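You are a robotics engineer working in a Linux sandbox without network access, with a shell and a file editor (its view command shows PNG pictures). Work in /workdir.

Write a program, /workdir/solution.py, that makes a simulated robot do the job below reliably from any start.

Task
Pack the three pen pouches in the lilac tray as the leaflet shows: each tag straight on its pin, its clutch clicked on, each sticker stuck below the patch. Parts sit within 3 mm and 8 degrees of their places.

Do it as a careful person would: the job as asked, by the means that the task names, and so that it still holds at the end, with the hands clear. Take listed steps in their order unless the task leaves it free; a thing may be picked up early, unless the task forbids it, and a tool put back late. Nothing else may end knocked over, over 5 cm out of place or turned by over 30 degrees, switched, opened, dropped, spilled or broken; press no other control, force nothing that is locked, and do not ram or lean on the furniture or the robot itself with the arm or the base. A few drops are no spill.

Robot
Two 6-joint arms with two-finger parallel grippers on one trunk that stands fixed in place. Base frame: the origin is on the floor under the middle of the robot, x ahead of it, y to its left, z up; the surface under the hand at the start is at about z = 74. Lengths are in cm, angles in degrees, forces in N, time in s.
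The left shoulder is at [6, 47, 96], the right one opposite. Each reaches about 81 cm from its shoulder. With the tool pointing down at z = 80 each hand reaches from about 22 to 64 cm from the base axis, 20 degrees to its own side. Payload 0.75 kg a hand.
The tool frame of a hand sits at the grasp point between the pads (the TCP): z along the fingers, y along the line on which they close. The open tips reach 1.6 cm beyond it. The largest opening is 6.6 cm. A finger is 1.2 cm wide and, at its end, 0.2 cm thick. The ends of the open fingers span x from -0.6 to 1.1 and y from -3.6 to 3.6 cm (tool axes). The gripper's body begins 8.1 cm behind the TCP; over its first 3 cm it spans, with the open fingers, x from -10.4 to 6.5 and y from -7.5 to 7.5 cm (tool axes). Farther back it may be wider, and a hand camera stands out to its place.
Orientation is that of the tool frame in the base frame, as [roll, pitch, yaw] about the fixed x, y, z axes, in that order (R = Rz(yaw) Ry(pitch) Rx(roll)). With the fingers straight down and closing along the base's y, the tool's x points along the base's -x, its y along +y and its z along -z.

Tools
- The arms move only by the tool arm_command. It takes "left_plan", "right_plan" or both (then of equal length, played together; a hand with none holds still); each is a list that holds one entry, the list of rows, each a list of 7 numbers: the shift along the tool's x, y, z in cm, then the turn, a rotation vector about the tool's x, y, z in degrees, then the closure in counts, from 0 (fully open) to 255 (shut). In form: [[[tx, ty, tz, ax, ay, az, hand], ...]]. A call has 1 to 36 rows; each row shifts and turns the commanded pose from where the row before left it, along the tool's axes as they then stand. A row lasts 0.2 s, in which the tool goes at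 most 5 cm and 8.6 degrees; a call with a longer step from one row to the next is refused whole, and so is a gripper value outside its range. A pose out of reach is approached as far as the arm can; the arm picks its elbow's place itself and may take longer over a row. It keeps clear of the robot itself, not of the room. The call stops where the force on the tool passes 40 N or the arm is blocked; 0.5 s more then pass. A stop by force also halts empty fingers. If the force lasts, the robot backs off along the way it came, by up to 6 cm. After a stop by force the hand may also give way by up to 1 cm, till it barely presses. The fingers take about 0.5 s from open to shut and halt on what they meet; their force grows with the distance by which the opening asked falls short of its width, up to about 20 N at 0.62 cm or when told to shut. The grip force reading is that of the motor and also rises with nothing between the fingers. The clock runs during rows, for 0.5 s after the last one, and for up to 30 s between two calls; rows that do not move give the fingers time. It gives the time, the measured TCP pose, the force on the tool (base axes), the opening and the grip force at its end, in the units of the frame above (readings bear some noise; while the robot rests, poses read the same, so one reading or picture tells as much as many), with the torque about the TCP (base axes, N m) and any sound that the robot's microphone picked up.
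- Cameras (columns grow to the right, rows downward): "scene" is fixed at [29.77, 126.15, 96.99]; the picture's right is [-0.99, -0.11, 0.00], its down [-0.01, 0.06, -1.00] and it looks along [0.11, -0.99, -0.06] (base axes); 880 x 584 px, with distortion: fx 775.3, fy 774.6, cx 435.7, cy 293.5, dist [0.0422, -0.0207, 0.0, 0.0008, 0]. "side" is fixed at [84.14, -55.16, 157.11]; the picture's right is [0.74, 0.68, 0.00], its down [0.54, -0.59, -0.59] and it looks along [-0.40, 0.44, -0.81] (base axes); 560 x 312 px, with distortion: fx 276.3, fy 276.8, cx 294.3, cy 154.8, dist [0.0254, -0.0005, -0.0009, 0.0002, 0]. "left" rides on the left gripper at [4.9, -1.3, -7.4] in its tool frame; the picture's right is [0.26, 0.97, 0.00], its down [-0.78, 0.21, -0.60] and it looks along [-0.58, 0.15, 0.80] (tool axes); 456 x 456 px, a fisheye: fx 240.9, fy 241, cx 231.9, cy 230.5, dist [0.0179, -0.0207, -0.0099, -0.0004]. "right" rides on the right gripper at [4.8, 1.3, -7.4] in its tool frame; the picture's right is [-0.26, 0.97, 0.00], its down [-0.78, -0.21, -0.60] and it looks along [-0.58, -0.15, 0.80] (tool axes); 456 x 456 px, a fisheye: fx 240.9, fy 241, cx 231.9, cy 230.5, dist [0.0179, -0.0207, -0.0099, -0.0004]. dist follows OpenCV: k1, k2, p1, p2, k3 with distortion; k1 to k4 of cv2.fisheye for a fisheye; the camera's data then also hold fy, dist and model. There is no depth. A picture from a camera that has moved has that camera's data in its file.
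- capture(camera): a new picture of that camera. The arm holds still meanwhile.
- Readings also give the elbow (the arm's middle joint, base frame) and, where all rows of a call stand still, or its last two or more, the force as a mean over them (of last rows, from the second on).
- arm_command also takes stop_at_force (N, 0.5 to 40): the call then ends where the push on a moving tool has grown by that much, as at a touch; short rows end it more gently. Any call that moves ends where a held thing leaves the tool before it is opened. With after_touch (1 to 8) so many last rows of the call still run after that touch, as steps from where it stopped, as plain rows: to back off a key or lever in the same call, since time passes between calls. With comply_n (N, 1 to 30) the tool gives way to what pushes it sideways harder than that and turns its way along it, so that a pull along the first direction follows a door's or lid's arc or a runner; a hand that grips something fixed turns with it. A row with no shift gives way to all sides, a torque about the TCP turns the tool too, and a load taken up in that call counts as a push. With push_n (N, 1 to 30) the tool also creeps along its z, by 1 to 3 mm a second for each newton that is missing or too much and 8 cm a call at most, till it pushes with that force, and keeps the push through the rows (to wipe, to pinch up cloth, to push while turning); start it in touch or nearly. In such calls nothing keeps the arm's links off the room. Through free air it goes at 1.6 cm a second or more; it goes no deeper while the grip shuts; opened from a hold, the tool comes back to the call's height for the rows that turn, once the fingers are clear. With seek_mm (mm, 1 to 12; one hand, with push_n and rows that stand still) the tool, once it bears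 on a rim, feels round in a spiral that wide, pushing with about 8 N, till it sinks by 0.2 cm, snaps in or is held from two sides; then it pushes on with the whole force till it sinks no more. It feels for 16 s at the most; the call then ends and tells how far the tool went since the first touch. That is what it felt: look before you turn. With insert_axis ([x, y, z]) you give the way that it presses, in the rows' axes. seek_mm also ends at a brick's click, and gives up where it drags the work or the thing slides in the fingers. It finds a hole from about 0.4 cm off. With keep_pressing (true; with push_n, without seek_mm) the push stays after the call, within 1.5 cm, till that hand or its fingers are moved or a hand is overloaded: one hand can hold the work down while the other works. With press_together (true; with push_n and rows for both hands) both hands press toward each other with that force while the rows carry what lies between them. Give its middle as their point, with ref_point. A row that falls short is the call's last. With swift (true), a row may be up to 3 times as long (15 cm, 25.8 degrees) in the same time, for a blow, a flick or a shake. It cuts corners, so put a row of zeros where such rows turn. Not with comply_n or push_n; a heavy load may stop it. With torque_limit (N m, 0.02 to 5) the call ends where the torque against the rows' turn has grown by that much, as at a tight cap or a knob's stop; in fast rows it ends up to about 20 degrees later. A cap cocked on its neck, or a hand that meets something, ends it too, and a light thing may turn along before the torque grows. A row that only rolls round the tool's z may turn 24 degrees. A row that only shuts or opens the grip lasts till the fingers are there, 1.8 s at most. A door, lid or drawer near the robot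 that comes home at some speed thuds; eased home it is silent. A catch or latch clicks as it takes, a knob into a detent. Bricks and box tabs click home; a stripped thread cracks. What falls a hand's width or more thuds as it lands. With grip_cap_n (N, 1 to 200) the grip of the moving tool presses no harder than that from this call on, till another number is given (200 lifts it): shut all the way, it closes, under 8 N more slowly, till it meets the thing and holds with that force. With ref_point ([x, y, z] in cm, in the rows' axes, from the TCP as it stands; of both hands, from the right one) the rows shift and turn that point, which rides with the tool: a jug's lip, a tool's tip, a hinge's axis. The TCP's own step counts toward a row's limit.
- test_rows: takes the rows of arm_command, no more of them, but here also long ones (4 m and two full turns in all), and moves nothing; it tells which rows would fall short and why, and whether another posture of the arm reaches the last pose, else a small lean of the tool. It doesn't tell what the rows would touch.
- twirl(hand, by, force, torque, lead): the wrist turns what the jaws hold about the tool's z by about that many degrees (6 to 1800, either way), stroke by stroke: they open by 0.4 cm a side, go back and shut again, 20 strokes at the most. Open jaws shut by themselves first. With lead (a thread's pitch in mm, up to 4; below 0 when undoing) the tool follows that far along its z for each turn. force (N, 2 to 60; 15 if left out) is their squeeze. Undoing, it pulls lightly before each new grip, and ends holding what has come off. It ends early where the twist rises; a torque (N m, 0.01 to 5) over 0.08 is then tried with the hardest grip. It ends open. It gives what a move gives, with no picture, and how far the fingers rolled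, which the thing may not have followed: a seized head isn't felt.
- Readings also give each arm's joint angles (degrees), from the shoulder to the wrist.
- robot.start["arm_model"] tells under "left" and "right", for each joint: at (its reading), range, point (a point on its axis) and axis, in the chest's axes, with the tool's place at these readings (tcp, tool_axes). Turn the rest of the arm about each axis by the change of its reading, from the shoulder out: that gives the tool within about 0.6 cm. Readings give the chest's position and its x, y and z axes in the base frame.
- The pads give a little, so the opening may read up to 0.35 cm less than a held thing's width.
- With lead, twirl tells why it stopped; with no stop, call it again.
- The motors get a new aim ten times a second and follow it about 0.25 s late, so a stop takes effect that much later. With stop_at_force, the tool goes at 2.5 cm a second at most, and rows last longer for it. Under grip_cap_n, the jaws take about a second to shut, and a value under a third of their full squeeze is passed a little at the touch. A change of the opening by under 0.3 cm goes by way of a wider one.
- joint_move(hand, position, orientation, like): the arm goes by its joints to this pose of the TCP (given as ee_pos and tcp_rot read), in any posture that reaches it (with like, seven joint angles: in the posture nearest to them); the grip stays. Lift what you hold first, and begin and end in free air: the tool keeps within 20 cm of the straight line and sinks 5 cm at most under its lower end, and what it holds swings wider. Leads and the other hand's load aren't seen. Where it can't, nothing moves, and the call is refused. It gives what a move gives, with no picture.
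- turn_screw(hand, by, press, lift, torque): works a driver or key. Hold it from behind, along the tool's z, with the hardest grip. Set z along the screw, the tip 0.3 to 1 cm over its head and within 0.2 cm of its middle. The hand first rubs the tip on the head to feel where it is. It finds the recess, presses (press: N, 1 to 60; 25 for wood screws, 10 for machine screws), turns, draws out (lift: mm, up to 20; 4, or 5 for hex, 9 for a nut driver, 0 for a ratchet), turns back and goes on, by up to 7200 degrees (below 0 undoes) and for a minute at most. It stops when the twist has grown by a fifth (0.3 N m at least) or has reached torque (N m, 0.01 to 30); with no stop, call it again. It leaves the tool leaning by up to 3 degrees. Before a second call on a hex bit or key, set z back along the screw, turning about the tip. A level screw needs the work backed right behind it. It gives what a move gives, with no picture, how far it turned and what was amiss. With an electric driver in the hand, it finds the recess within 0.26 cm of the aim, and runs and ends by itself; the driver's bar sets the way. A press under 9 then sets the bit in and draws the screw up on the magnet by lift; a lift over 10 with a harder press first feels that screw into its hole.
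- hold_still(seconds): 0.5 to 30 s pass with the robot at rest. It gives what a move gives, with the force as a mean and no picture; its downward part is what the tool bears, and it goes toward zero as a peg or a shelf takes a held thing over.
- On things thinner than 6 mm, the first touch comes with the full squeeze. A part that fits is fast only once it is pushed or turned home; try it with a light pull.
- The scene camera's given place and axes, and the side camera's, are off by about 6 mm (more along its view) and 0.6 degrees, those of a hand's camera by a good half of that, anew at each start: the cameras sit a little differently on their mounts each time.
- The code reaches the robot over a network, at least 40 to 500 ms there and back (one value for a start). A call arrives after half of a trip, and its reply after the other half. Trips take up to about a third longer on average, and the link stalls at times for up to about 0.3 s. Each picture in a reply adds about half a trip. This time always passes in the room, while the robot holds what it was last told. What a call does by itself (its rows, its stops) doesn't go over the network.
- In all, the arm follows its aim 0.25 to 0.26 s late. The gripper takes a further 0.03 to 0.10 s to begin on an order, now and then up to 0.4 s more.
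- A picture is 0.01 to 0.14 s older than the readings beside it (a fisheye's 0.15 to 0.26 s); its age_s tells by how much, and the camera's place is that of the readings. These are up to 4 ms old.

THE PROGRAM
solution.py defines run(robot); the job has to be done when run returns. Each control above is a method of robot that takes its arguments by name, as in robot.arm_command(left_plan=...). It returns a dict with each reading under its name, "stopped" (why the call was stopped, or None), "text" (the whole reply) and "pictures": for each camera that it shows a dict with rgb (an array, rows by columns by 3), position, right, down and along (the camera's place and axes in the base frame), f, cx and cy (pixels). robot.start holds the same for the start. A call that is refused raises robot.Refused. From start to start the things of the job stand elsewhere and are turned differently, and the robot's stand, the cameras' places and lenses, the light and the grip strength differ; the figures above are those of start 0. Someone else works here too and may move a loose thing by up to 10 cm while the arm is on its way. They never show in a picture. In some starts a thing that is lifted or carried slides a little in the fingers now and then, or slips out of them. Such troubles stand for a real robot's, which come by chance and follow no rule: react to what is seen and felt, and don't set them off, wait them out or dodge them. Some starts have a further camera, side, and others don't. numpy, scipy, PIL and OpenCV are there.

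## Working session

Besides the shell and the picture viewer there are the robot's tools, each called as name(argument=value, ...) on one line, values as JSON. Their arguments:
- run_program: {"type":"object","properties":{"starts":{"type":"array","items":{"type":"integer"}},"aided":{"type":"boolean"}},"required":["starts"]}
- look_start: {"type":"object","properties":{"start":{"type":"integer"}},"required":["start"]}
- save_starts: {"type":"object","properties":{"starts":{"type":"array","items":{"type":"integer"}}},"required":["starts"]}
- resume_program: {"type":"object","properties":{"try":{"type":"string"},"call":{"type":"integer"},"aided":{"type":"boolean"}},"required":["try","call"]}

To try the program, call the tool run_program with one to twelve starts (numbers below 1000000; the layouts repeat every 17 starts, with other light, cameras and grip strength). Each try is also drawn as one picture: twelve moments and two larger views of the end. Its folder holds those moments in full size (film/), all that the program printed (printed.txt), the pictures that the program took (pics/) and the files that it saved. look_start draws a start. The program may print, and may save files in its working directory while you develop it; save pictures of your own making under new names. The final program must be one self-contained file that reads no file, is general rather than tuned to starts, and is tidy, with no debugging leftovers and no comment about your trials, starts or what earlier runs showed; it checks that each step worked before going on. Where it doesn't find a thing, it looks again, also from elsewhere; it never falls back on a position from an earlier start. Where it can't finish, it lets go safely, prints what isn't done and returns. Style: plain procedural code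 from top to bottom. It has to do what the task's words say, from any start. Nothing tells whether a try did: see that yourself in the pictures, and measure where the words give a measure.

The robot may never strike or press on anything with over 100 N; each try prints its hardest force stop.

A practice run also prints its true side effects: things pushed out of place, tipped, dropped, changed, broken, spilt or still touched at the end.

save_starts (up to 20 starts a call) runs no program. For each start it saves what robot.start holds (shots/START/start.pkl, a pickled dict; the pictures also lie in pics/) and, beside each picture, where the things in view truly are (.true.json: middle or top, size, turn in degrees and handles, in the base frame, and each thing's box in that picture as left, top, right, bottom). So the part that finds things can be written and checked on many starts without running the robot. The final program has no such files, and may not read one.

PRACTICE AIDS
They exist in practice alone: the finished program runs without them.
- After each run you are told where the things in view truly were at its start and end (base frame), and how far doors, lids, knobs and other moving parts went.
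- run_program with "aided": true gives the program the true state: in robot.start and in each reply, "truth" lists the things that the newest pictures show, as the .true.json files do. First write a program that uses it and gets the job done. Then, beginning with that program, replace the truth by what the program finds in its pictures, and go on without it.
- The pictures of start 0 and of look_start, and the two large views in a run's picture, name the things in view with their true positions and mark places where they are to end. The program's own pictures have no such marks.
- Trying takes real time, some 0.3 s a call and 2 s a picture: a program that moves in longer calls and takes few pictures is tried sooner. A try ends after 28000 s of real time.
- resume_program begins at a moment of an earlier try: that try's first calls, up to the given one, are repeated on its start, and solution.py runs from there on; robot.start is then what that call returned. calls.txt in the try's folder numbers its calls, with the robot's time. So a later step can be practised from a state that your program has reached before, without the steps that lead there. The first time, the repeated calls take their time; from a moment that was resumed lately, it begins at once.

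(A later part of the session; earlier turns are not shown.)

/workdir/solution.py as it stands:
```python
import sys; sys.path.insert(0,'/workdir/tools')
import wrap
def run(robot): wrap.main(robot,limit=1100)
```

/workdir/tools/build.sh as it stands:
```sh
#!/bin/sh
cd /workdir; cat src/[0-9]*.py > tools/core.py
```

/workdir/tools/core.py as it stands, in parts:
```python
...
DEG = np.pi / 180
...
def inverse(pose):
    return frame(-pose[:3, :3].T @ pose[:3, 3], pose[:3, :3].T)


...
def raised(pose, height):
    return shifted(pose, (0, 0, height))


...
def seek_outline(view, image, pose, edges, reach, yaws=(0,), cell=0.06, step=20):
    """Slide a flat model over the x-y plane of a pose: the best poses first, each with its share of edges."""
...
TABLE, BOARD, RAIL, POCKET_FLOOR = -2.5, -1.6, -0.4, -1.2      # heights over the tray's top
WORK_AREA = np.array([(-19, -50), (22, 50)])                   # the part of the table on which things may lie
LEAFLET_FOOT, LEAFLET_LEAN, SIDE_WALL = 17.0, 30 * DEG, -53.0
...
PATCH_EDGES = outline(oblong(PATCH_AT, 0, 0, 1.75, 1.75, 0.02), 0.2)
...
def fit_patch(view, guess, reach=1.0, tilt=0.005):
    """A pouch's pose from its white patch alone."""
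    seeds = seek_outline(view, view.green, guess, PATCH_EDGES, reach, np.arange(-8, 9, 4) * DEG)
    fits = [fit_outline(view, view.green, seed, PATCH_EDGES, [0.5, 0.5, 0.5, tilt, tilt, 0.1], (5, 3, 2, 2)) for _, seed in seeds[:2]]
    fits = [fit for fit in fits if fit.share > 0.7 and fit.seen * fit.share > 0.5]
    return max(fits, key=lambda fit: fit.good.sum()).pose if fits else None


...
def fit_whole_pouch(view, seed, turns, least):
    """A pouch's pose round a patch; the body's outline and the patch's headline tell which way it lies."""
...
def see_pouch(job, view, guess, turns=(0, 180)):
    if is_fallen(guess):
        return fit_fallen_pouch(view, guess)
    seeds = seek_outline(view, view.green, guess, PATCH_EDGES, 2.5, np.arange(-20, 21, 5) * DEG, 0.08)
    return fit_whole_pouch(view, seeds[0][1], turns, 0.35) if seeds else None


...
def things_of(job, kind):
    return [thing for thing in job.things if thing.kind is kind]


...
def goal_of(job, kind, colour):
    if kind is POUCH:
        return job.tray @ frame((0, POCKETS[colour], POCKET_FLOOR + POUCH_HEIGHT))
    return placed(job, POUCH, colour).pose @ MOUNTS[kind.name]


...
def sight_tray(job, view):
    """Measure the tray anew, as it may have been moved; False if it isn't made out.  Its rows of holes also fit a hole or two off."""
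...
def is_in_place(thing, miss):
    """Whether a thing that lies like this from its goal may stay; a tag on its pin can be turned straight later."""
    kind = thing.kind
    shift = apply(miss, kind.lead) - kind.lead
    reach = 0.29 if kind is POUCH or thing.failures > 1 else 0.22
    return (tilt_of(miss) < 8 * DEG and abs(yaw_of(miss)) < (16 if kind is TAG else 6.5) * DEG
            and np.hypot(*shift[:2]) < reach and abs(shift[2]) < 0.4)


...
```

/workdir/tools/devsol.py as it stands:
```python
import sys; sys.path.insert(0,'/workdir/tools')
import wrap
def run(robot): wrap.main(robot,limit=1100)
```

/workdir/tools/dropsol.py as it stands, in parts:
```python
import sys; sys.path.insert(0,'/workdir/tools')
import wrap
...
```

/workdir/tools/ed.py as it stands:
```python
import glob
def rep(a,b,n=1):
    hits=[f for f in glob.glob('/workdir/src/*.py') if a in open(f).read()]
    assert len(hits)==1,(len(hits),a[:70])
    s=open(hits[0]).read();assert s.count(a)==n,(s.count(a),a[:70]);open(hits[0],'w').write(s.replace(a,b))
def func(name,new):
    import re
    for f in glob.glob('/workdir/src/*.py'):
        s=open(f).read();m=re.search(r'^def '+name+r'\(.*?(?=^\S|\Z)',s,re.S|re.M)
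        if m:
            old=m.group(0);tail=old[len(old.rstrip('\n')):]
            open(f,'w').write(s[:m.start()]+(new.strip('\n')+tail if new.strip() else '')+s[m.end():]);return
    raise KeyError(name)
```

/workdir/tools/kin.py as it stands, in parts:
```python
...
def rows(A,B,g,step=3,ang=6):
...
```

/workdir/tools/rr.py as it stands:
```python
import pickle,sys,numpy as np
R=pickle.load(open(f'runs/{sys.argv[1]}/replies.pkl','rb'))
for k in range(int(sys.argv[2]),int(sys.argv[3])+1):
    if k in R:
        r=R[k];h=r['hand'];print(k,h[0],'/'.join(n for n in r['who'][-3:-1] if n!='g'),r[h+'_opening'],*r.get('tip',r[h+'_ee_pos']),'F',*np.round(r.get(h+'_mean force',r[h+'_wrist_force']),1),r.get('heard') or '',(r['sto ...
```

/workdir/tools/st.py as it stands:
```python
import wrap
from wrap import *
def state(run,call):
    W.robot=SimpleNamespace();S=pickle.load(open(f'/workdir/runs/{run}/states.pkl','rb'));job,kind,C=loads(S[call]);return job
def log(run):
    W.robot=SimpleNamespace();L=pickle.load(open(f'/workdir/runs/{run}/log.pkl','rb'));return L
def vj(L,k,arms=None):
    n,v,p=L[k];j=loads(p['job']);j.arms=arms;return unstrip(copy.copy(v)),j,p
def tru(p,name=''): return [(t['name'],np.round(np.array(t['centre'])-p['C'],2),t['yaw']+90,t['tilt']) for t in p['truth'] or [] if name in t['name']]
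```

```bash
cd /workdir; cat > /tmp/e5.py <<'EOF'
import sys; sys.path.insert(0,'/workdir/tools')
from ed import *
rep('''    seeds = seek_outline(view, view.green, guess, PATCH_EDGES, 2.5, np.arange(-20, 21, 5) * DEG, 0.08)
    return fit_whole_pouch(view, seeds[0][1], turns, 0.35) if seeds else None
''','''    seeds = [seed for height in (0, -0.8, 0.8)
             for seed in seek_outline(view, view.green, raised(guess, height), PATCH_EDGES, 2.5, np.arange(-20, 21, 5) * DEG, 0.08)]
    return fit_whole_pouch(view, max(seeds, key=lambda seed: seed[0])[1], turns, 0.35) if seeds else None
''')
rep("WORK_AREA = np.array([(-19, -50), (22, 50)])","WORK_AREA = np.array([(-19, -53), (27, 58)])")
EOF
python /tmp/e5.py; sh tools/build.sh; python tools/brief.py 055_start210 055_start213 055_start216 055_start220 | cut -c1-190
```

```text
== 055_start210
 [search 57: 12]
57 pouch r (-0,18,1) y-2p20>blue y-0p20 ok(.10,.08,.03 y0 t0)
86 pouch l (-0,42,1) y-59p24>stage y-0p20 FORGET SEEN-NO PICK-NO 6.6
91 pouch l (5,47,0) y-73p20>stage y-0p20
114 pouch r (-3,17,1) y0p10>red y-0p10 ok(-.03,-.04,.07 y1 t0)
139 pouch l (-5,27,1) y-6p0>stage y-90p0
162 pouch r (-8,22,1) y90p20>black y-0p20 ok(.03,-.02,.05 y-0 t0)
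190 review 
190 tag r (-0,-19,-0) y47p10>black y51p10 home-no x ok(.06,.00,-.04 y1 t0)
233 tag r (5,-18,-0) y51p5>blue y51p5 ok(.07,-.02,-.04 y2 t0)
258 tag r (-7,-19,-0) y55p5>red y52p5 shift(-0.0,-0.0,0.1 y5 t0) ok(.08,-.08,-.04 y2 t0)
285 review 
285 clutch r (20,-13,-1) y-0p20>black y45p20 !snap@315
317 clutch r (-17,-9,-1) y45p0>blue y45p0 !snap@348
350 clutch r (-13,-44,-1) y90p0>red y46p0 !snap@374
376 review  ok(.09,-.08,-.08 y2 t0) ok(.08,-.03,-.08 y3 t0) ok(.11,.01,-.12 y0 t0)
383 sticker r (5,-33,-0) y-0p5>black y-0p5 ok(-.01,-.05,-.05 y0 t0)
424 sticker r (-0,-33,-0) y-0p5>blue y-0p5 ok(.03,-.02,-.15 y-1 t0)
467 sticker r (-7,-33,-0) y-0p5>red y1p5 ok(.10,-.15,-.05 y1 t0)
506 review  ok(.09,.08,-.08 y-2 t0) ok(.07,.02,-.09 y2 t0) ok(.10,.01,-.09 y0 t0) ok(.10,-.13,-.09 y1 t0) ok(-.00,.00,-.11 y-1 t0) ok(-.03,-.05,-.06 y0 t0)
== 055_start213
 [search 55: 12]
55 pouch l (1,40,1) y77p34>stage y-0p40
77 pouch r (0,7,1) y0p0>red y0p0 ok(-.12,-.09,-.02 y0 t0)
101 pouch r (-0,18,1) y-1p10>blue y0p10 ok(.01,.01,.04 y-0 t0)
129 pouch l (-1,26,1) y1p10>stage y-0p10
152 pouch r (-3,17,1) y-0p10>black y0p10 ok(.01,.03,.06 y-0 t0)
181 review 
181 tag r (-0,-18,-0) y47p5>black y51p5 ok(.11,-.13,-.05 y5 t0)
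215 tag r (5,-18,-0) y52p5>blue y51p5 shift(-0.1,-0.1,0.1 y4 t0) ok(.05,-.00,-.05 y3 t0)
243 tag r (-7,-18,-0) y52p5>red y51p5 shift(-0.0,-0.0,0.1 y5 t0) ok(.03,-.00,-.04 y0 t0)
267 review 
267 clutch r (11,-15,-0) y15p10>black y45p10 !snap@299
301 clutch r (-16,-23,-1) y30p-10>blue y45p-10 !snap@326
328 clutch r (-7,-44,-1) y90p-10>red y45p-10 !snap@357
359 review  ok(.04,-.01,-.09 y0 t0) ok(.07,-.01,-.10 y3 t0) ok(.10,-.14,-.12 y6 t0)
366 straighten  ok(.09,-.01,-.05 y3 t0)
382 sticker r (5,-33,-0) y-0p5>black y-0p5 ok(.02,.02,-.07 y-0 t0)
423 sticker r (-0,-33,-0) y-0p5>blue y-0p5 ok(.03,-.01,-.10 y0 t0)
465 sticker r (-7,-33,-0) y-0p5>red y0p5 ok(.05,-.02,-.08 y0 t0)
503 review  ok(.03,-.10,-.12 y2 t0) ok(.06,-.10,-.09 y3 t0) ok(.08,.01,-.11 y3 t0) ok(.05,.00,-.20 y1 t0) ok(.01,.01,-.16 y0 t0) ok(.02,.04,-.13 y0 t0)
== 055_start216
 [search 55: 12]
55 pouch l (8,33,1) y0p10>stage y-0p10
82 pouch r (0,8,2) y0p10>red y0p10 ok(-.01,-.09,.08 y0 t0)
109 pouch l (-0,18,1) y-1p30>blue y0p30 ok(.22,-.12,-.02 y-0 t0)
137 pouch l (-9,30,1) y33p10>black y0p10 ok(-.05,-.09,.05 y-0 t0)
164 review 
164 tag r (5,-19,-0) y51p20>black y51p20 ok(.12,-.05,-.03 y1 t0)
195 tag r (-0,-18,-0) y45p5>blue y51p5 ok(.08,-.04,-.03 y1 t0)
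220 tag r (-7,-19,-0) y54p5>red y52p5 shift(-0.1,-0.1,0.1 y4 t0) ok(.08,-.05,-.03 y2 t0)
247 review 
247 clutch r (14,-6,-1) y75p20>black y45p20 !snap@275
277 clutch r (12,-24,-1) y-0p10>blue y45p10 SEEN-NO PICK-NO 2.66
279 clutch r (-12,-33,-0) y-0p-10>blue y150p-10 !snap@306
308 clutch r (11,-24,-1) y-12p10>stage y90p10
331 clutch r (4,-25,-0) y-90p-30>stage y-90p40 SEEN-NO PICK-NO 2.71
334 clutch r (4,-24,-0) y-91p39>stage y-0p-30 shift(-0.1,-0.0,-0.3 y-0 t0)
355 clutch r (-0,-25,-0) y15p10>red y45p10 !snap@382
384 review  ok(.10,-.05,-.08 y2 t0) ok(.10,-.03,-.07 y1 t0) ok(.12,-.04,-.05 y1 t0)
391 sticker r (5,-33,-0) y-0p5>black y-0p5 ok(-.07,-.04,.01 y-0 t0)
441 sticker r (-0,-33,-0) y-0p5>blue y-0p5 ok(.10,-.10,-.04 y0 t0)
483 sticker r (-7,-33,-0) y-0p5>red y-0p5 ok(.01,.06,-.01 y0 t0)
522 review  ok(.08,-.04,-.06 y2 t0) ok(.10,-.04,-.06 y1 t0) ok(.12,-.04,-.04 y1 t0) ok(.02,.06,-.08 y0 t0) ok(.07,-.10,-.00 y0 t0) ok(-.08,-.06,.02 y-0 t0)
== 055_start220
 [search 57: 12]
57 pouch l (4,40,1) y78p24>stage y-0p30
81 pouch r (-0,8,1) y-0p0>red y-0p0 ok(.03,-.03,-.04 y0 t0)
106 pouch r (-0,18,1) y-2p30>blue y0p30 ok(.18,.10,-.08 y-0 t0)
134 pouch l (-7,30,1) y-84p20>black y0p20 ok(.09,-.05,-.06 y0 t0)
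159 review 
159 tag r (-0,-19,-0) y42p10>black y52p10 ok(.03,.02,-.03 y3 t0)
187 tag r (-7,-19,-0) y52p5>blue y51p5 ok(.02,-.02,-.03 y0 t0)
214 tag r (5,-19,-0) y51p5>red y52p5 shift(-0.0,-0.1,0.0 y4 t0) ok(.08,-.06,-.04 y2 t0)
239 review 
239 clutch r (7,-14,-0) y75p10>black y45p10 !snap@267
269 clutch r (14,-5,-1) y-0p10>blue y45p10 !snap@293
295 clutch r (-12,-44,-1) y90p0>red y46p0 !snap@319
321 review  ok(.09,-.06,-.06 y2 t0) ok(.04,-.02,-.05 y0 t0) ok(.05,.03,-.07 y2 t0)
328 sticker r (-0,-33,-0) y-0p5>black y0p5 ok(.03,-.01,-.02 y0 t0)
370 sticker r (-7,-33,-0) y-0p5>blue y-0p5 ok(.04,.00,-.02 y-0 t0)
408 sticker r (5,-33,-0) y-0p5>red y1p5 ok(.12,.02,-.02 y0 t0)
450 review  ok(.09,-.06,-.08 y2 t0) ok(.04,-.02,-.07 y0 t0) ok(.03,-.01,-.04 y2 t0) ok(.10,.03,-.01 y0 t0) ok(.02,-.00,-.01 y-0 t0) ok(.02,-.02,-.01 y0 t0)
```

```bash
cd /workdir; cat > /tmp/e6.py <<'EOF'
import sys; sys.path.insert(0,'/workdir/tools')
from ed import *
rep("or thing.failures > 1 else 0.22","or thing.failures > 1 else 0.245")
EOF
python /tmp/e6.py; sh tools/build.sh; cp tools/devsol.py solution.py
```

```text
(no output)
```

run_program(starts=[205,209,212,215,217,221,222,223,224,225], aided=true)

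```text
start 205: the program ran to its end; ended at 1297 s after 582 calls; force stops 0; side effects: none; picture: runs/056_start205/film.png
truly, at the start (base frame, cm): black pen pouch middle [51.7, 15.5, 77.0], turned -107.0 degrees; small hang tag middle [40.9, -31.5, 76.2], turned -87.0 degrees; domed sticker middle [40.9, -46.1, 76.3], turned -90.0 degrees; blue pen pouch middle [47.5, 5.5, 77.0], turned -91.0 degrees; small hang tag middle [47.5, -31.5, 76.2], turned -94.0 degrees; domed sticker middle [47.5, -46.1, 76.3], turned -90.0 degrees; red pen pouch middle [48.4, 28.0, 76.8], turned 67.0 degrees; small hang tag middle [54.1, -31.5, 76.2], turned -88.0 degrees; domed sticker middle [54.1, -46.1, 76.3], turned -90.0 degrees; pin clutch middle [31.5, -35.4, 74.6], turned 151.0 degrees; pin clutch middle [69.4, -32.6, 74.6], turned -175.0 degrees; pin clutch middle [33.7, -17.0, 74.6], turned 4.0 degrees; lilac packing tray middle [48.3, -12.5, 75.7], turned -90.0 degrees; green work board middle [47.5, -12.5, 75.0], turned -90.0 degrees
truly, at the end (base frame, cm): black pen pouch middle [48.5, -4.6, 77.4], turned -90.0 degrees; small hang tag middle [53.2, -20.7, 78.6], turned -88.0 degrees; domed sticker middle [43.2, -20.7, 78.6], turned -90.0 degrees; blue pen pouch middle [48.5, -12.7, 77.4], turned -90.0 degrees; small hang tag middle [53.4, -4.6, 78.6], turned -90.0 degrees; domed sticker middle [43.4, -12.7, 78.6], turned -86.0 degrees; red pen pouch middle [48.3, -20.7, 77.4], turned -90.0 degrees; small hang tag middle [53.5, -12.7, 78.6], turned -87.0 degrees; domed sticker middle [43.4, -4.6, 78.7], turned -90.0 degrees; pin clutch middle [54.5, -20.6, 79.3], turned 166.0 degrees; pin clutch middle [54.7, -4.6, 79.3], turned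 -145.0 degrees; pin clutch middle [54.8, -12.7, 79.3], turned 19.0 degrees
calls 582 views 90 real 1343 cpu 54 home 12

start 209: the program ran to its end; ended at 1288 s after 559 calls; force stops 0; side effects: none; picture: runs/056_start209/film.png
truly, at the start (base frame, cm): black pen pouch middle [32.4, 28.8, 77.0], turned -86.0 degrees; small hang tag middle [35.9, -16.5, 76.2], turned -87.0 degrees; domed sticker middle [35.9, -31.1, 76.3], turned -90.0 degrees; blue pen pouch middle [42.5, 20.5, 77.0], turned -91.0 degrees; small hang tag middle [42.5, -16.5, 76.2], turned -94.0 degrees; domed sticker middle [42.5, -31.1, 76.3], turned -90.0 degrees; red pen pouch middle [52.5, 35.9, 77.0], turned -96.0 degrees; small hang tag middle [49.1, -16.5, 76.2], turned -88.0 degrees; domed sticker middle [49.1, -31.1, 76.3], turned -90.0 degrees; pin clutch middle [33.2, -45.7, 74.6], turned 136.0 degrees; pin clutch middle [27.8, -5.6, 74.6], turned 76.0 degrees; lilac packing tray middle [43.3, 2.5, 75.7], turned -90.0 degrees; green work board middle [42.5, 2.5, 75.0], turned -90.0 degrees
truly, at the end (base frame, cm): black pen pouch middle [43.6, 10.7, 77.4], turned -90.0 degrees; small hang tag middle [48.5, -5.6, 78.6], turned -88.0 degrees; domed sticker middle [38.4, -5.4, 78.6], turned -91.0 degrees; blue pen pouch middle [43.4, 2.5, 77.4], turned -90.0 degrees; small hang tag middle [48.4, 2.5, 78.6], turned -87.0 degrees; domed sticker middle [38.5, 2.7, 78.6], turned -89.0 degrees; red pen pouch middle [43.5, -5.4, 77.4], turned -91.0 degrees; small hang tag middle [48.5, 10.6, 78.6], turned -89.0 degrees; domed sticker middle [38.6, 10.7, 78.6], turned -90.0 degrees; pin clutch middle [49.7, 2.5, 79.3], turned -44.0 degrees; pin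 clutch middle [49.9, 10.6, 79.3], turned -73.0 degrees; pin clutch middle [49.8, -5.5, 79.3], turned -51.0 degrees
calls 559 views 87 real 1306 cpu 63 home 12

start 212: the program ran to its end; ended at 1099 s after 500 calls; force stops 0; side effects: none; picture: runs/056_start212/film.png
truly, at the start (base frame, cm): black pen pouch middle [47.1, 24.0, 77.0], turned -88.0 degrees; small hang tag middle [40.9, -21.5, 76.2], turned -87.0 degrees; domed sticker middle [40.9, -36.1, 76.3], turned -90.0 degrees; blue pen pouch middle [47.5, 15.5, 77.0], turned -91.0 degrees; small hang tag middle [47.5, -21.5, 76.2], turned -94.0 degrees; domed sticker middle [47.5, -36.1, 76.3], turned -90.0 degrees; red pen pouch middle [50.4, 35.6, 77.0], turned 52.0 degrees; small hang tag middle [54.1, -21.5, 76.2], turned -88.0 degrees; domed sticker middle [54.1, -36.1, 76.3], turned -90.0 degrees; pin clutch middle [59.1, -19.5, 75.5], turned -68.0 degrees; pin clutch middle [31.6, -40.9, 74.6], turned 26.0 degrees; pin clutch middle [60.2, -33.0, 74.7], turned 113.0 degrees; lilac packing tray middle [48.3, -2.5, 75.7], turned -90.0 degrees; green work board middle [47.5, -2.5, 75.0], turned -90.0 degrees
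truly, at the end (base frame, cm): black pen pouch middle [48.5, 5.7, 77.4], turned -90.0 degrees; small hang tag middle [53.4, -10.6, 78.6], turned -88.0 degrees; domed sticker middle [43.5, -10.6, 78.6], turned -91.0 degrees; blue pen pouch middle [48.5, -2.4, 77.4], turned -91.0 degrees; small hang tag middle [53.4, -2.5, 78.6], turned -87.0 degrees; domed sticker middle [43.5, -2.3, 78.6], turned -90.0 degrees; red pen pouch middle [48.5, -10.5, 77.4], turned -91.0 degrees; small hang tag middle [53.5, 5.7, 78.6], turned -90.0 degrees; domed sticker middle [43.3, 5.8, 78.6], turned -91.0 degrees; pin clutch middle [54.7, -2.4, 79.3], turned -54.0 degrees; pin clutch middle [54.8, 5.7, 79.3], turned -65.0 degrees; pin clutch middle [54.8, -10.6, 79.3], turned 156.0 degrees
calls 500 views 80 real 1129 cpu 39 home 12

start 215: the program ran to its end; ended at 1641 s after 636 calls; force stops 0; side effects: none; picture: runs/056_start215/film.png
truly, at the start (base frame, cm): black pen pouch middle [52.1, 24.0, 77.0], turned -88.0 degrees; small hang tag middle [45.9, -21.5, 76.2], turned -87.0 degrees; domed sticker middle [45.9, -36.1, 76.3], turned -90.0 degrees; blue pen pouch middle [52.5, 15.5, 77.0], turned -91.0 degrees; small hang tag middle [52.5, -21.5, 76.2], turned -94.0 degrees; domed sticker middle [52.5, -36.1, 76.3], turned -90.0 degrees; red pen pouch middle [44.6, 32.6, 77.0], turned 80.0 degrees; small hang tag middle [59.1, -21.5, 76.2], turned -88.0 degrees; domed sticker middle [59.1, -36.1, 76.3], turned -90.0 degrees; pin clutch middle [54.4, -45.4, 74.6], turned -69.0 degrees; pin clutch middle [36.3, -6.8, 74.6], turned 44.0 degrees; pin clutch middle [68.2, -31.5, 74.6], turned -132.0 degrees; green work board middle [52.5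, -2.5, 75.0], turned -90.0 degrees; lilac packing tray middle [53.3, -2.5, 75.7], turned -90.0 degrees
truly, at the end (base frame, cm): black pen pouch middle [53.7, 5.2, 77.4], turned -90.0 degrees; small hang tag middle [58.5, -10.8, 78.6], turned -93.0 degrees; domed sticker middle [48.5, -10.9, 78.6], turned -90.0 degrees; blue pen pouch middle [53.7, -2.7, 77.4], turned -90.0 degrees; small hang tag middle [58.6, 5.3, 78.6], turned -94.0 degrees; domed sticker middle [48.6, -2.8, 78.7], turned -90.0 degrees; red pen pouch middle [53.5, -10.8, 77.4], turned -90.0 degrees; small hang tag middle [58.6, -2.7, 78.6], turned -90.0 degrees; domed sticker middle [48.4, 5.2, 78.6], turned -91.0 degrees; pin clutch middle [59.7, -10.8, 79.3], turned -38.0 degrees; pin clutch middle [59.9, 5.2, 79.3], turned 59.0 degrees; pin clutch middle [59.9, -2.7, 79.3], turned -73.0 degrees
calls 636 views 91 real 1429 cpu 40 home 12

start 217: the program ran to its end; ended at 1153 s after 500 calls; force stops 0; side effects: none; picture: runs/056_start217/film.png
truly, at the start (base frame, cm): black pen pouch middle [42.1, 19.0, 77.0], turned -88.0 degrees; small hang tag middle [35.9, -26.5, 76.2], turned -87.0 degrees; domed sticker middle [35.9, -41.1, 76.3], turned -90.0 degrees; blue pen pouch middle [53.1, 10.9, 77.0], turned 83.0 degrees; small hang tag middle [42.5, -26.5, 76.2], turned -94.0 degrees; domed sticker middle [42.5, -41.1, 76.3], turned -90.0 degrees; red pen pouch middle [50.9, 28.9, 77.0], turned 112.0 degrees; small hang tag middle [49.1, -26.5, 76.2], turned -88.0 degrees; domed sticker middle [49.1, -41.1, 76.3], turned -90.0 degrees; pin clutch middle [55.4, -36.2, 74.6], turned -115.0 degrees; pin clutch middle [58.0, -42.7, 74.6], turned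 -86.0 degrees; pin clutch middle [57.9, -25.4, 74.6], turned 162.0 degrees; lilac packing tray middle [43.3, -7.5, 75.7], turned -90.0 degrees; green work board middle [42.5, -7.5, 75.0], turned -90.0 degrees
truly, at the end (base frame, cm): black pen pouch middle [43.6, 0.6, 77.4], turned -90.0 degrees; small hang tag middle [48.5, -7.5, 78.6], turned -90.0 degrees; domed sticker middle [38.3, -15.5, 78.6], turned -91.0 degrees; blue pen pouch middle [43.5, -7.5, 77.4], turned -90.0 degrees; small hang tag middle [48.5, 0.6, 78.6], turned -90.0 degrees; domed sticker middle [38.4, -7.5, 78.6], turned -90.0 degrees; red pen pouch middle [43.4, -15.5, 77.4], turned -91.0 degrees; small hang tag middle [48.3, -15.6, 78.6], turned -90.0 degrees; domed sticker middle [38.5, 0.6, 78.6], turned -89.0 degrees; pin clutch middle [49.6, -15.6, 79.3], turned -70.0 degrees; pin clutch middle [49.8, 0.6, 79.3], turned -40.0 degrees; pin clutch middle [49.8, -7.5, 79.3], turned -167.0 degrees
calls 500 views 79 real 1142 cpu 40 home 12

start 221: the program ran to its end; ended at 1022 s after 475 calls; force stops 0; side effects: none; picture: runs/056_start221/film.png
truly, at the start (base frame, cm): black pen pouch middle [42.1, 14.0, 77.0], turned -88.0 degrees; small hang tag middle [35.9, -31.5, 76.2], turned -87.0 degrees; domed sticker middle [35.9, -46.1, 76.3], turned -90.0 degrees; blue pen pouch middle [42.5, 5.5, 77.0], turned -91.0 degrees; small hang tag middle [42.5, -31.5, 76.2], turned -94.0 degrees; domed sticker middle [42.5, -46.1, 76.3], turned -90.0 degrees; red pen pouch middle [47.0, 30.0, 76.1], turned -83.0 degrees; small hang tag middle [49.1, -31.5, 76.2], turned -88.0 degrees; domed sticker middle [49.1, -46.1, 76.3], turned -90.0 degrees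; pin clutch middle [45.8, -39.8, 75.5], turned 151.0 degrees; pin clutch middle [31.9, -47.5, 75.5], turned 128.0 degrees; lilac packing tray middle [43.3, -12.5, 75.7], turned -90.0 degrees; green work board middle [42.5, -12.5, 75.0], turned -90.0 degrees
truly, at the end (base frame, cm): black pen pouch middle [43.5, -4.4, 77.4], turned -90.0 degrees; small hang tag middle [48.5, -20.3, 78.6], turned -90.0 degrees; domed sticker middle [38.4, -20.4, 78.6], turned -89.0 degrees; blue pen pouch middle [43.4, -12.4, 77.4], turned -90.0 degrees; small hang tag middle [48.5, -4.4, 78.6], turned -89.0 degrees; domed sticker middle [38.5, -4.4, 78.6], turned -90.0 degrees; red pen pouch middle [43.5, -20.4, 77.4], turned -90.0 degrees; small hang tag middle [48.3, -12.5, 78.6], turned -90.0 degrees; domed sticker middle [38.4, -12.4, 78.6], turned -90.0 degrees; pin clutch middle [49.7, -12.5, 79.3], turned -180.0 degrees; pin clutch middle [49.8, -20.3, 79.3], turned 144.0 degrees; pin clutch middle [49.8, -4.4, 79.3], turned -60.0 degrees; green work board middle [42.5, -12.5, 75.0], turned -90.0 degrees; lilac packing tray middle [43.4, -12.5, 75.7], turned -90.0 degrees
calls 475 views 78 real 1103 cpu 37 home 12

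start 222: the program ran to its end; ended at 1127 s after 499 calls; force stops 0; side effects: none; picture: runs/056_start222/film.png
truly, at the start (base frame, cm): black pen pouch middle [51.7, 15.5, 77.0], turned -107.0 degrees; small hang tag middle [40.9, -31.5, 76.2], turned -87.0 degrees; domed sticker middle [40.9, -46.1, 76.3], turned -90.0 degrees; blue pen pouch middle [47.5, 5.5, 77.0], turned -91.0 degrees; small hang tag middle [47.5, -31.5, 76.2], turned -94.0 degrees; domed sticker middle [47.5, -46.1, 76.3], turned -90.0 degrees; red pen pouch middle [48.4, 28.1, 76.8], turned 67.0 degrees; small hang tag middle [54.1, -31.5, 76.2], turned -88.0 degrees; domed sticker middle [54.1, -46.1, 76.3], turned -90.0 degrees; pin clutch middle [31.5, -35.4, 74.6], turned 151.0 degrees; pin clutch middle [69.4, -32.6, 74.6], turned -175.0 degrees; pin clutch middle [33.7, -17.0, 74.6], turned 4.0 degrees; lilac packing tray middle [48.3, -12.5, 75.7], turned -90.0 degrees; green work board middle [47.5, -12.5, 75.0], turned -90.0 degrees
truly, at the end (base frame, cm): black pen pouch middle [48.4, -4.7, 77.4], turned -90.0 degrees; small hang tag middle [53.5, -20.7, 78.6], turned -89.0 degrees; domed sticker middle [43.4, -20.8, 78.6], turned -89.0 degrees; blue pen pouch middle [48.4, -12.5, 77.4], turned -90.0 degrees; small hang tag middle [53.3, -4.7, 78.6], turned -86.0 degrees; domed sticker middle [43.2, -12.6, 78.6], turned -90.0 degrees; red pen pouch middle [48.5, -20.7, 77.4], turned -90.0 degrees; small hang tag middle [53.4, -12.5, 78.6], turned -88.0 degrees; domed sticker middle [43.4, -4.9, 78.6], turned -89.0 degrees; pin clutch middle [54.8, -20.6, 79.3], turned 166.0 degrees; pin clutch middle [54.6, -4.6, 79.3], turned -145.0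 degrees; pin clutch middle [54.6, -12.5, 79.3], turned 35.0 degrees
calls 499 views 78 real 1183 cpu 37 home 12

start 223: the program ran to its end; ended at 1502 s after 685 calls; force stops 0; side effects: none; picture: runs/056_start223/film.png
truly, at the start (base frame, cm): black pen pouch middle [42.0, 28.5, 77.0], turned 94.0 degrees; small hang tag middle [45.9, -16.5, 76.2], turned -87.0 degrees; domed sticker middle [45.9, -31.1, 76.3], turned -90.0 degrees; blue pen pouch middle [64.9, 27.9, 76.9], turned -78.0 degrees; small hang tag middle [52.5, -16.5, 76.2], turned -94.0 degrees; domed sticker middle [52.5, -31.1, 76.3], turned -90.0 degrees; red pen pouch middle [51.1, 45.1, 76.1], turned -84.0 degrees; small hang tag middle [59.1, -16.5, 76.2], turned -88.0 degrees; domed sticker middle [59.1, -31.1, 76.3], turned -90.0 degrees; pin clutch middle [46.0, -40.8, 74.6], turned 0.0 degrees; pin clutch middle [34.7, -7.5, 74.6], turned 30.0 degrees; pin clutch middle [62.8, -22.6, 75.5], turned -77.0 degrees; green work board middle [52.5, 2.5, 75.0], turned -90.0 degrees; lilac packing tray middle [53.3, 2.5, 75.7], turned -90.0 degrees
truly, at the end (base frame, cm): black pen pouch middle [53.6, 10.7, 77.4], turned -90.0 degrees; small hang tag middle [58.6, -5.5, 78.6], turned -88.0 degrees; domed sticker middle [48.6, -5.3, 78.6], turned -91.0 degrees; blue pen pouch middle [53.7, 2.6, 77.4], turned -91.0 degrees; small hang tag middle [58.6, 10.7, 78.6], turned -92.0 degrees; domed sticker middle [48.7, 2.8, 78.6], turned -91.0 degrees; red pen pouch middle [53.7, -5.4, 77.4], turned -90.0 degrees; small hang tag middle [58.5, 2.5, 78.6], turned -89.0 degrees; domed sticker middle [48.6, 10.7, 78.6], turned -88.0 degrees; pin clutch middle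 [59.9, -5.4, 79.3], turned 120.0 degrees; pin clutch middle [59.9, 10.7, 79.3], turned 31.0 degrees; pin clutch middle [59.9, 2.5, 79.3], turned -33.0 degrees
calls 685 views 93 real 1366 cpu 39 home 12

start 224: the program ran to its end; ended at 1083 s after 481 calls; force stops 0; side effects: none; picture: runs/056_start224/film.png
truly, at the start (base frame, cm): black pen pouch middle [47.1, 24.0, 77.0], turned -88.0 degrees; small hang tag middle [40.9, -21.5, 76.2], turned -87.0 degrees; domed sticker middle [40.9, -36.1, 76.3], turned -90.0 degrees; blue pen pouch middle [47.5, 15.5, 77.0], turned -91.0 degrees; small hang tag middle [47.5, -21.5, 76.2], turned -94.0 degrees; domed sticker middle [47.5, -36.1, 76.3], turned -90.0 degrees; red pen pouch middle [40.0, 35.4, 77.0], turned 101.0 degrees; small hang tag middle [54.1, -21.5, 76.2], turned -88.0 degrees; domed sticker middle [54.1, -36.1, 76.3], turned -90.0 degrees; pin clutch middle [32.5, 11.2, 74.6], turned -103.0 degrees; pin clutch middle [35.7, -26.0, 75.5], turned 54.0 degrees; pin clutch middle [53.6, -48.6, 74.6], turned 34.0 degrees
truly, at the end (base frame, cm): black pen pouch middle [48.5, 5.7, 77.4], turned -90.0 degrees; small hang tag middle [53.4, -10.4, 78.6], turned -94.0 degrees; domed sticker middle [43.4, -10.4, 78.6], turned -89.0 degrees; blue pen pouch middle [48.5, -2.4, 77.4], turned -91.0 degrees; small hang tag middle [53.5, -2.6, 78.6], turned -88.0 degrees; domed sticker middle [43.4, -2.5, 78.6], turned -91.0 degrees; red pen pouch middle [48.5, -10.4, 77.4], turned -90.0 degrees; small hang tag middle [53.5, 5.6, 78.6], turned -91.0 degrees; domed sticker middle [43.6, 5.7, 78.6], turned -90.0 degrees; pin clutch middle [54.8, 5.7, 79.3], turned -132.0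 degrees; pin clutch middle [54.8, -10.4, 79.3], turned 55.0 degrees; pin clutch middle [54.8, -2.6, 79.3], turned 138.0 degrees
calls 481 views 78 real 1057 cpu 34 home 12

start 225: the program ran to its end; ended at 1481 s after 651 calls; force stops 0; side effects: none; picture: runs/056_start225/film.png
truly, at the start (base frame, cm): black pen pouch middle [49.5, 26.7, 77.0], turned 89.0 degrees; small hang tag middle [45.9, -21.5, 76.2], turned -87.0 degrees; domed sticker middle [45.9, -36.1, 76.3], turned -90.0 degrees; blue pen pouch middle [52.5, 15.5, 77.0], turned -91.0 degrees; small hang tag middle [52.5, -21.5, 76.2], turned -94.0 degrees; domed sticker middle [52.5, -36.1, 76.3], turned -90.0 degrees; red pen pouch middle [58.0, 35.5, 77.0], turned 96.0 degrees; small hang tag middle [59.1, -21.5, 76.2], turned -88.0 degrees; domed sticker middle [59.1, -36.1, 76.3], turned -90.0 degrees; pin clutch middle [37.0, -36.5, 74.6], turned -52.0 degrees; pin clutch middle [67.0, -16.3, 74.6], turned -14.0 degrees; pin clutch middle [48.3, -42.3, 74.6], turned -123.0 degrees; green work board middle [52.5, -2.5, 75.0], turned -90.0 degrees; lilac packing tray middle [53.3, -2.5, 75.7], turned -90.0 degrees
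truly, at the end (base frame, cm): black pen pouch middle [53.5, 5.4, 77.4], turned -90.0 degrees; small hang tag middle [58.5, -10.6, 78.6], turned -88.0 degrees; domed sticker middle [48.5, -10.6, 78.6], turned -92.0 degrees; blue pen pouch middle [53.6, -2.4, 77.4], turned -90.0 degrees; small hang tag middle [58.5, 5.4, 78.6], turned -91.0 degrees; domed sticker middle [48.5, -2.5, 78.6], turned -89.0 degrees; red pen pouch middle [53.5, -10.5, 77.4], turned -91.0 degrees; small hang tag middle [58.5, -2.6, 78.6], turned -86.0 degrees; domed sticker middle [48.4, 5.3, 78.6], turned -90.0 degrees; pin clutch middle [59.8, -2.5, 79.3], turned -127.0 degrees; pin clutch middle [59.8, 5.4, 79.3], turned -29.0 degrees; pin clutch middle [59.8, -10.5, 79.3], turned -160.0 degrees
truly, parts that move: brown mailer left front ear turns from 90 (shut) to 0 (open) degrees: -0 at the start, -0 to -0 on the way, -0 at the end; brown mailer right front ear turns from 90 (shut) to 0 (open) degrees: -0 at the start, -0 to -0 on the way, -0 at the end; brown mailer front wall turns from 90 (shut) to 0 (open) degrees: 0 at the start, 0 to 0 on the way, 0 at the end
calls 651 views 89 real 1374 cpu 43 home 12
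```

```bash
cd /workdir; ls runs/056_start215; cat > tools/judge.py <<'EOF'
"""End state of aided runs from the last truth seen for each thing."""
from st import *
import sys
for run in sys.argv[1:]:
    L=log(run);rows=[]
    for k in range(len(L)-6,len(L)):
        n,v,p=L[k]
        if not p['truth']: continue
        T=p['truth'];tray=[t for t in T if 'tray' in t['name']]
        if not tray: continue
        c=np.array(tray[0]['centre'])
        for t in T:
            if 'pouch' in t['name'] and 'leaflet' not in t['name']:
                col=t['name'].split()[0];rows.append((col,tuple(np.round(np.array(t['centre'])[:2]-c[:2]-(0,POCKETS[col]),2))))
    v,j,p=vj(L,len(L)-1);out={}
    for k in range(len(L)-7,len(L)):
        v,j,p=vj(L,k)
        if not sight_tray(j,v): continue
        for t in things_of(j,POUCH):
            P=fit_patch(v,t.pose)
            if P is not None: out.setdefault(t.colour,[]).append((inverse(goal_of(j,POUCH,t.colour))@P)[:2,3])
    print(run,{c:tuple(np.round(np.median(x,0),2).tolist()) for c,x in out.items()},'truth',{c:tuple(map(float,x)) for c,x in rows})
EOF
cd tools; python judge.py $(cd ../runs; ls -d 056_*)
```

```text
calls.txt
film
film.png
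log.pkl
pics
printed.txt
replies.pkl
solution.py
states.pkl
trace.txt
056_start205 {'red': (-0.11, -0.15), 'blue': (0.14, -0.09), 'black': (0.06, -0.13)} truth {'black': (0.1, -0.1), 'blue': (0.1, -0.2), 'red': (-0.1, -0.2)}
056_start209 {'red': (0.11, 0.01), 'blue': (-0.02, -0.11), 'black': (0.11, 0.09)} truth {'black': (0.1, 0.1), 'blue': (-0.1, -0.1), 'red': (0.0, 0.0)}
056_start212 {'red': (0.15, -0.04), 'blue': (0.11, 0.09), 'black': (0.12, 0.12)} truth {'black': (0.1, 0.2), 'blue': (0.1, 0.1), 'red': (0.1, 0.0)}
056_start215 {'red': (-0.0, -0.02), 'blue': (0.14, -0.07), 'black': (0.14, -0.14)} truth {'black': (0.2, -0.1), 'blue': (0.2, 0.0), 'red': (0.0, -0.1)}
056_start217 {'red': (-0.03, 0.03), 'blue': (0.14, -0.03), 'black': (0.13, 0.08)} truth {'black': (0.2, 0.1), 'blue': (0.1, 0.0), 'red': (0.0, 0.0)}
056_start221 {'red': (0.15, 0.1), 'blue': (0.04, 0.04), 'black': (0.13, 0.08)} truth {'black': (0.1, 0.1), 'blue': (0.0, 0.1), 'red': (0.1, 0.1)}
056_start222 {'red': (0.15, -0.02), 'blue': (-0.02, 0.14), 'black': (-0.03, -0.03)} truth {'black': (0.0, -0.1), 'blue': (0.0, 0.1), 'red': (0.1, -0.1)}
056_start223 {'red': (0.13, 0.08), 'blue': (0.12, 0.05), 'black': (0.12, 0.12)} truth {'black': (0.1, 0.2), 'blue': (0.2, 0.1), 'red': (0.2, 0.1)}
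056_start224 {'red': (0.15, 0.06), 'blue': (0.13, 0.03), 'black': (0.12, 0.1)} truth {'black': (0.1, 0.2), 'blue': (0.1, 0.1), 'red': (0.1, 0.1)}
056_start225 {'red': (0.15, 0.08), 'black': (0.09, -0.11), 'blue': (0.14, 0.1)} truth {'black': (0.1, -0.1), 'blue': (0.2, 0.1), 'red': (0.1, 0.0)}
```

```bash
cd /workdir; python tools/brief.py $(cd runs; ls -d 056_*) | grep -E "==|NO|x |BAD|FORGET|left-tool|thud|FORCE|BLOCK|unseen|no-|none|straighten" | cut -c1-210
```

```text
== 056_start205
55 pouch l (0,40,1) y-24p-27>stage y180p-30 FORGET SEEN-NO PICK-NO 6.6 [search 62: 4]
162 pouch l (3,27,1) y-17p30>black y0p30 shift(2.4,-0.3,-1.0 y0 t0) BAD(-2.00,.10,.60 y-0 t5)
288 clutch r (21,-20,-1) y15p30>black y45p30 shift(0.1,-0.0,0.1 y0 t5) x x !snap@340
342 clutch r (-14,-4,-1) y30p10>blue y45p10 x x !snap@396
567 straighten  ok(.10,-.08,-.04 y3 t0)
== 056_start209
212 clutch l (-15,-8,-1) y-45p0>black y-45p0 SEEN-NO PICK-NO 2.7
216 clutch r (7,-42,-1) y90p45>black y45p45 SEEN-NO PICK-NO 2.69
540 straighten  ok(.14,.01,-.07 y3 t0)
== 056_start212
229 clutch r (-16,-38,-1) y135p40>black y44p40 x x x !snap@291
== 056_start215
155 pouch l (-1,26,1) y2p20>black y0p20 x ok(.03,-.13,.01 y0 t0)
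244 tag r (5,-19,-0) y50p35>blue y52p35 shift(-0.0,-0.0,0.1 y4 t0) shift(0.0,0.0,-0.0 y-0 t5) x shift(0.0,0.0,-0.0 y-1 t6) x ok(.10,.04,-.01 y0 t0)
421 sticker r (5,-33,-0) y30p30>black y30p30 BAD(.40,-.32,-.02 y1 t0)
613 straighten  ok(.13,.01,-.02 y-4 t0)
== 056_start217
283 clutch r (14,-17,-1) y15p20>blue y45p20 x !snap@324
== 056_start221
130 pouch l (-1,26,1) y1p20>black y-0p20 !left-tool@141 FORGET [search 146: 3]
== 056_start222
281 clutch r (-14,-4,-1) y15p10>blue y46p10 x !snap@322
== 056_start223
185 tag l (-5,-0,2) y-12p20>black y-51p20 shift(0.1,-0.1,-0.1 y0 t6) x shift(0.1,-0.1,-0.1 y0 t6) ok(.06,-.07,-.06 y-2 t0)
227 tag r (5,-19,-0) y50p45>blue y51p45 unseen ok(.09,.01,-.05 y1 t0)
431 sticker r (-0,-33,-0) y30p25>blue y30p25 BAD(-.02,.25,-.06 y0 t0)
475 sticker r (-4,0,2) y30p25>red y30p25 BAD(.30,.03,-.06 y0 t0)
574 sticker r (-7,-33,-0) y-0p10>red y-0p10 BAD(.12,.26,-.07 y-1 t0)
== 056_start224
135 pouch l (-1,26,1) y2p10>black y-0p10 FORGET SEEN-NO PICK-NO 6.6
== 056_start225
236 tag r (5,-19,-0) y50p30>blue y51p30 shift(0.0,0.0,0.0 y-0 t6) x shift(0.0,0.0,0.0 y-0 t6) ok(.05,.04,-.02 y2 t0)
398 clutch r (-4,-39,-1) y60p20>red y46p20 PICK-NO 2.74
446 sticker r (5,-33,-0) y40p30>black y40p30 BAD(.21,.17,-.08 y0 t0)
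```

```bash
cd /workdir; awk '$1>=421 && $1<=470' runs/056_start215/trace.txt | cut -c1-150 | head -16; python tools/rr.py 056_start215 441 462 | cut -c1-120;  awk '$1>=431 && $1<=620' runs/056_start223/trace.txt | grep -E "MOVE|held|lowered|CHECK|picked" | cut -c1-150;  awk '$1>=446 && $1<=500' runs/056_start225/trace.txt | grep -E "MOVE|held|lowered|CHECK|picked" | cut -c1-150
```

```text
421  patch (-0.07,7.81,2.02 y-0 t0)
421  CHECK v66 tag black True (0.07,-0.05,-0.05 y1 t0) T(4.9,7.7,2.1 y0 t0)
421 MOVE sticker right 3 (5.83,-33.68,-0.34 y-0 t0) y30p30 > black y30p30
425  seen v67 True (5.73,-33.62,-0.10 y-0 t0) T(5.8,-33.6,-0.2 y0 t0)
428  home True [0.02 0.03 0.17] 2c drag 3.9
432  reached True [-0.07 -0.07 -0.01] F 0.1
434  picked (0.03,0.01,0.03 y-0 t0) 3.29
436  held v68 (0.00,-0.01,0.01 y0 t0) (-1.00,3.80,7.89 y0 t0) T(-1.0,3.8,7.7 y0 t0)
436  patch (-0.05,7.75,2.03 y-0 t0)
441  home True [ 0.04 -0.02  0.09] 4c drag 3.6
443  held v69 (0.03,0.01,-0.04 y-0 t0) (-5.12,7.62,2.53 y-0 t1) T(-5.1,7.6,2.4 y0 t1)
448  lowered True [0.18 0.01 0.05] [ -8.99 -12.48   7.9 ]
459  home True [-0.04  0.06  0.11] 8c drag 3.6
468  patch (0.09,7.97,2.04 y-0 t0)
468  CHECK v70 sticker black False (0.40,-0.32,-0.02 y1 t0) T(-4.6,7.7,2.1 y1 t0)
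468 MOVE sticker left 1 (-4.61,7.68,2.32 y1 t0) y-9p15 > black y-10p15
441 r home_in/sink_to 3.29 -4.82 7.92 3.24 F 1.8 3.2 3.8  
442 r lower/sink_to 3.29 -4.87 7.81 2.52 F -5.1 -7.2 3.4  
444 r lower/sink_to 3.29 -4.78 7.89 2.52 F -0.9 -1.2 3.4  
445 r lower/sink_to 3.29 -4.76 7.89 2.42 F 2.0 3.0 3.5  
446 r lower/sink_to 3.29 -4.75 7.89 2.31 F -1.3 -1.9 4.5  
447 r lower/sink_to 3.29 -4.7 7.92 2.3 F -3.6 -4.7 5.6  
448 r lower/sink_to 3.29 -4.68 7.95 2.31 F -9.0 -12.5 7.9  
449 r carry_out/let_go 3.8 -4.6 7.96 2.34 F 0.8 1.2 0.1  
450 r rise/go 3.8 -4.36 7.62 4.53 F -0.6 -0.4 -6.0  
451 r carry_out/press_down 0.0 -4.22 7.9 5.36 F 3.6 6.0 -3.6  
452 r home_in 0.0 -4.67 8.23 4.66 F 6.4 9.6 0.4  
453 r home_in/sink_to 0.0 -4.66 8.22 4.34 F 3.4 5.4 2.0  
454 r home_in/sink_to 0.0 -4.58 8.32 4.27 F 0.8 1.9 3.3  
455 r home_in/sink_to 0.0 -4.5 8.32 3.76 F 1.5 2.1 3.5  
456 r home_in/sink_to 0.0 -4.54 8.3 3.51 F 1.9 3.3 3.7  
457 r home_in 0.0 -4.88 7.82 2.81 F 5.5 8.2 1.1  
458 r home_in 0.0 -4.82 8.06 3.94 F 1.8 3.0 3.6  
459 r home_in/sink_to 0.0 -4.83 8.02 3.5 F 1.0 2.2 3.4  
460 r press_down/sink_to 0.0 -4.87 7.91 2.89 F -4.0 -5.9 3.2  
461 r press_down/sink_to 0.0 -4.82 7.93 2.67 F -1.6 -2.4 3.7  
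462 r press_down/sink_to 0.0 -4.72 8.03 2.64 F 1.6 2.9 4.9  
431  CHECK v65 sticker black True (0.13,0.07,-0.07 y2 t0) T(-4.9,8.1,2.1 y1 t0)
431 MOVE sticker right 3 (-0.44,-33.92,-0.82 y-0 t0) y30p25 > blue y30p25
442  picked (0.03,0.02,0.02 y-0 t0) 3.26
444  held v67 (-0.03,-0.02,0.00 y0 t0) (-9.39,-4.46,3.95 y0 t1) T(-9.3,-4.4,3.8 y0 t1)
452  held v68 (0.00,0.01,-0.01 y0 t0) (-5.17,-0.16,2.68 y0 t0) T(-5.1,-0.1,2.5 y0 t1)
457  lowered True [ 0.1   0.14 -0.04] [-6.83 -7.95  7.51]
475  CHECK v69 sticker blue False (-0.02,0.25,-0.06 y0 t0) T(-5.0,0.1,2.1 y0 t0)
475 MOVE sticker right 2 (-4.99,0.10,2.26 y-0 t0) y30p25 > red y30p25
489  picked (-0.25,-0.14,-0.06 y-0 t0) 3.29
491  held v71 (0.07,0.05,0.08 y-1 t0) (-3.17,-4.24,5.98 y-1 t0) T(-3.1,-4.2,5.8 y-1 t1)
498  held v72 (0.01,0.00,-0.02 y0 t0) (-4.93,-8.24,2.65 y0 t0) T(-4.9,-8.2,2.5 y0 t1)
503  lowered True [0.22 0.08 0.04] [-4.31 -4.39  8.16]
521  CHECK v73 sticker red False (0.30,0.03,-0.06 y0 t0) T(-4.6,-8.0,2.1 y0 t0)
521 MOVE sticker right 2 (-4.61,-8.01,2.24 y-0 t0) y30p25 > blue y30p25
536  picked (-0.03,-0.02,-0.09 y-0 t0) 3.27
538  held v75 (0.03,0.01,0.06 y-1 t0) (-9.06,-4.03,4.39 y-0 t0) T(-9.0,-4.0,4.2 y0 t0)
550  held v76 (0.01,0.01,-0.02 y0 t0) (-4.84,0.15,2.48 y-0 t0) T(-4.8,0.2,2.3 y-1 t0)
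554  lowered True [ 0.15  0.17 -0.03] [-2.3  -1.82  8.29]
574  CHECK v77 sticker blue True (0.12,0.14,-0.07 y0 t0) T(-4.7,0.2,2.1 y-1 t0)
574 MOVE sticker right 1 (-7.34,-33.73,-0.46 y-0 t0) y-0p10 > red y-0p10
586  picked (0.06,0.00,0.02 y0 t0) 3.28
588  held v79 (-0.05,-0.02,-0.01 y-0 t0) (-10.91,-8.21,3.94 y-1 t1) T(-10.9,-8.2,3.8 y0 t1)
598  held v80 (-0.00,0.01,-0.00 y0 t0) (-4.83,-7.84,2.68 y-0 t0) T(-4.7,-7.8,2.5 y0 t0)
602  lowered True [ 0.17  0.13 -0.02] [4.07 5.07 8.18]
620  CHECK v81 sticker red False (0.12,0.26,-0.07 y-1 t0) T(-4.7,-7.7,2.1 y-1 t0)
620 MOVE sticker right 1 (-4.70,-7.71,2.25 y-1 t0) y9p10 > red y10p10
446  CHECK v66 tag black True (0.10,-0.06,-0.07 y-2 t0) T(4.8,7.8,2.1 y-2 t0)
446 MOVE sticker right 3 (5.92,-33.73,-0.33 y-0 t0) y40p30 > black y40p30
460  picked (-0.11,-0.09,-0.02 y-0 t0) 3.29
462  held v68 (0.11,0.07,0.08 y-0 t0) (-7.38,9.85,7.42 y0 t1) T(-7.3,9.9,7.3 y0 t1)
468  held v69 (-0.01,0.00,-0.00 y0 t0) (-5.27,7.83,2.64 y0 t0) T(-5.2,7.8,2.5 y0 t1)
474  lowered True [0.23 0.27 0.07] [ -8.43 -11.29   9.02]
494  CHECK v70 sticker black False (0.21,0.17,-0.08 y0 t0) T(-4.9,8.1,2.1 y1 t0)
494 MOVE sticker left 1 (-4.99,8.13,2.25 y0 t0) y-10p10 > black y-10p10
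```

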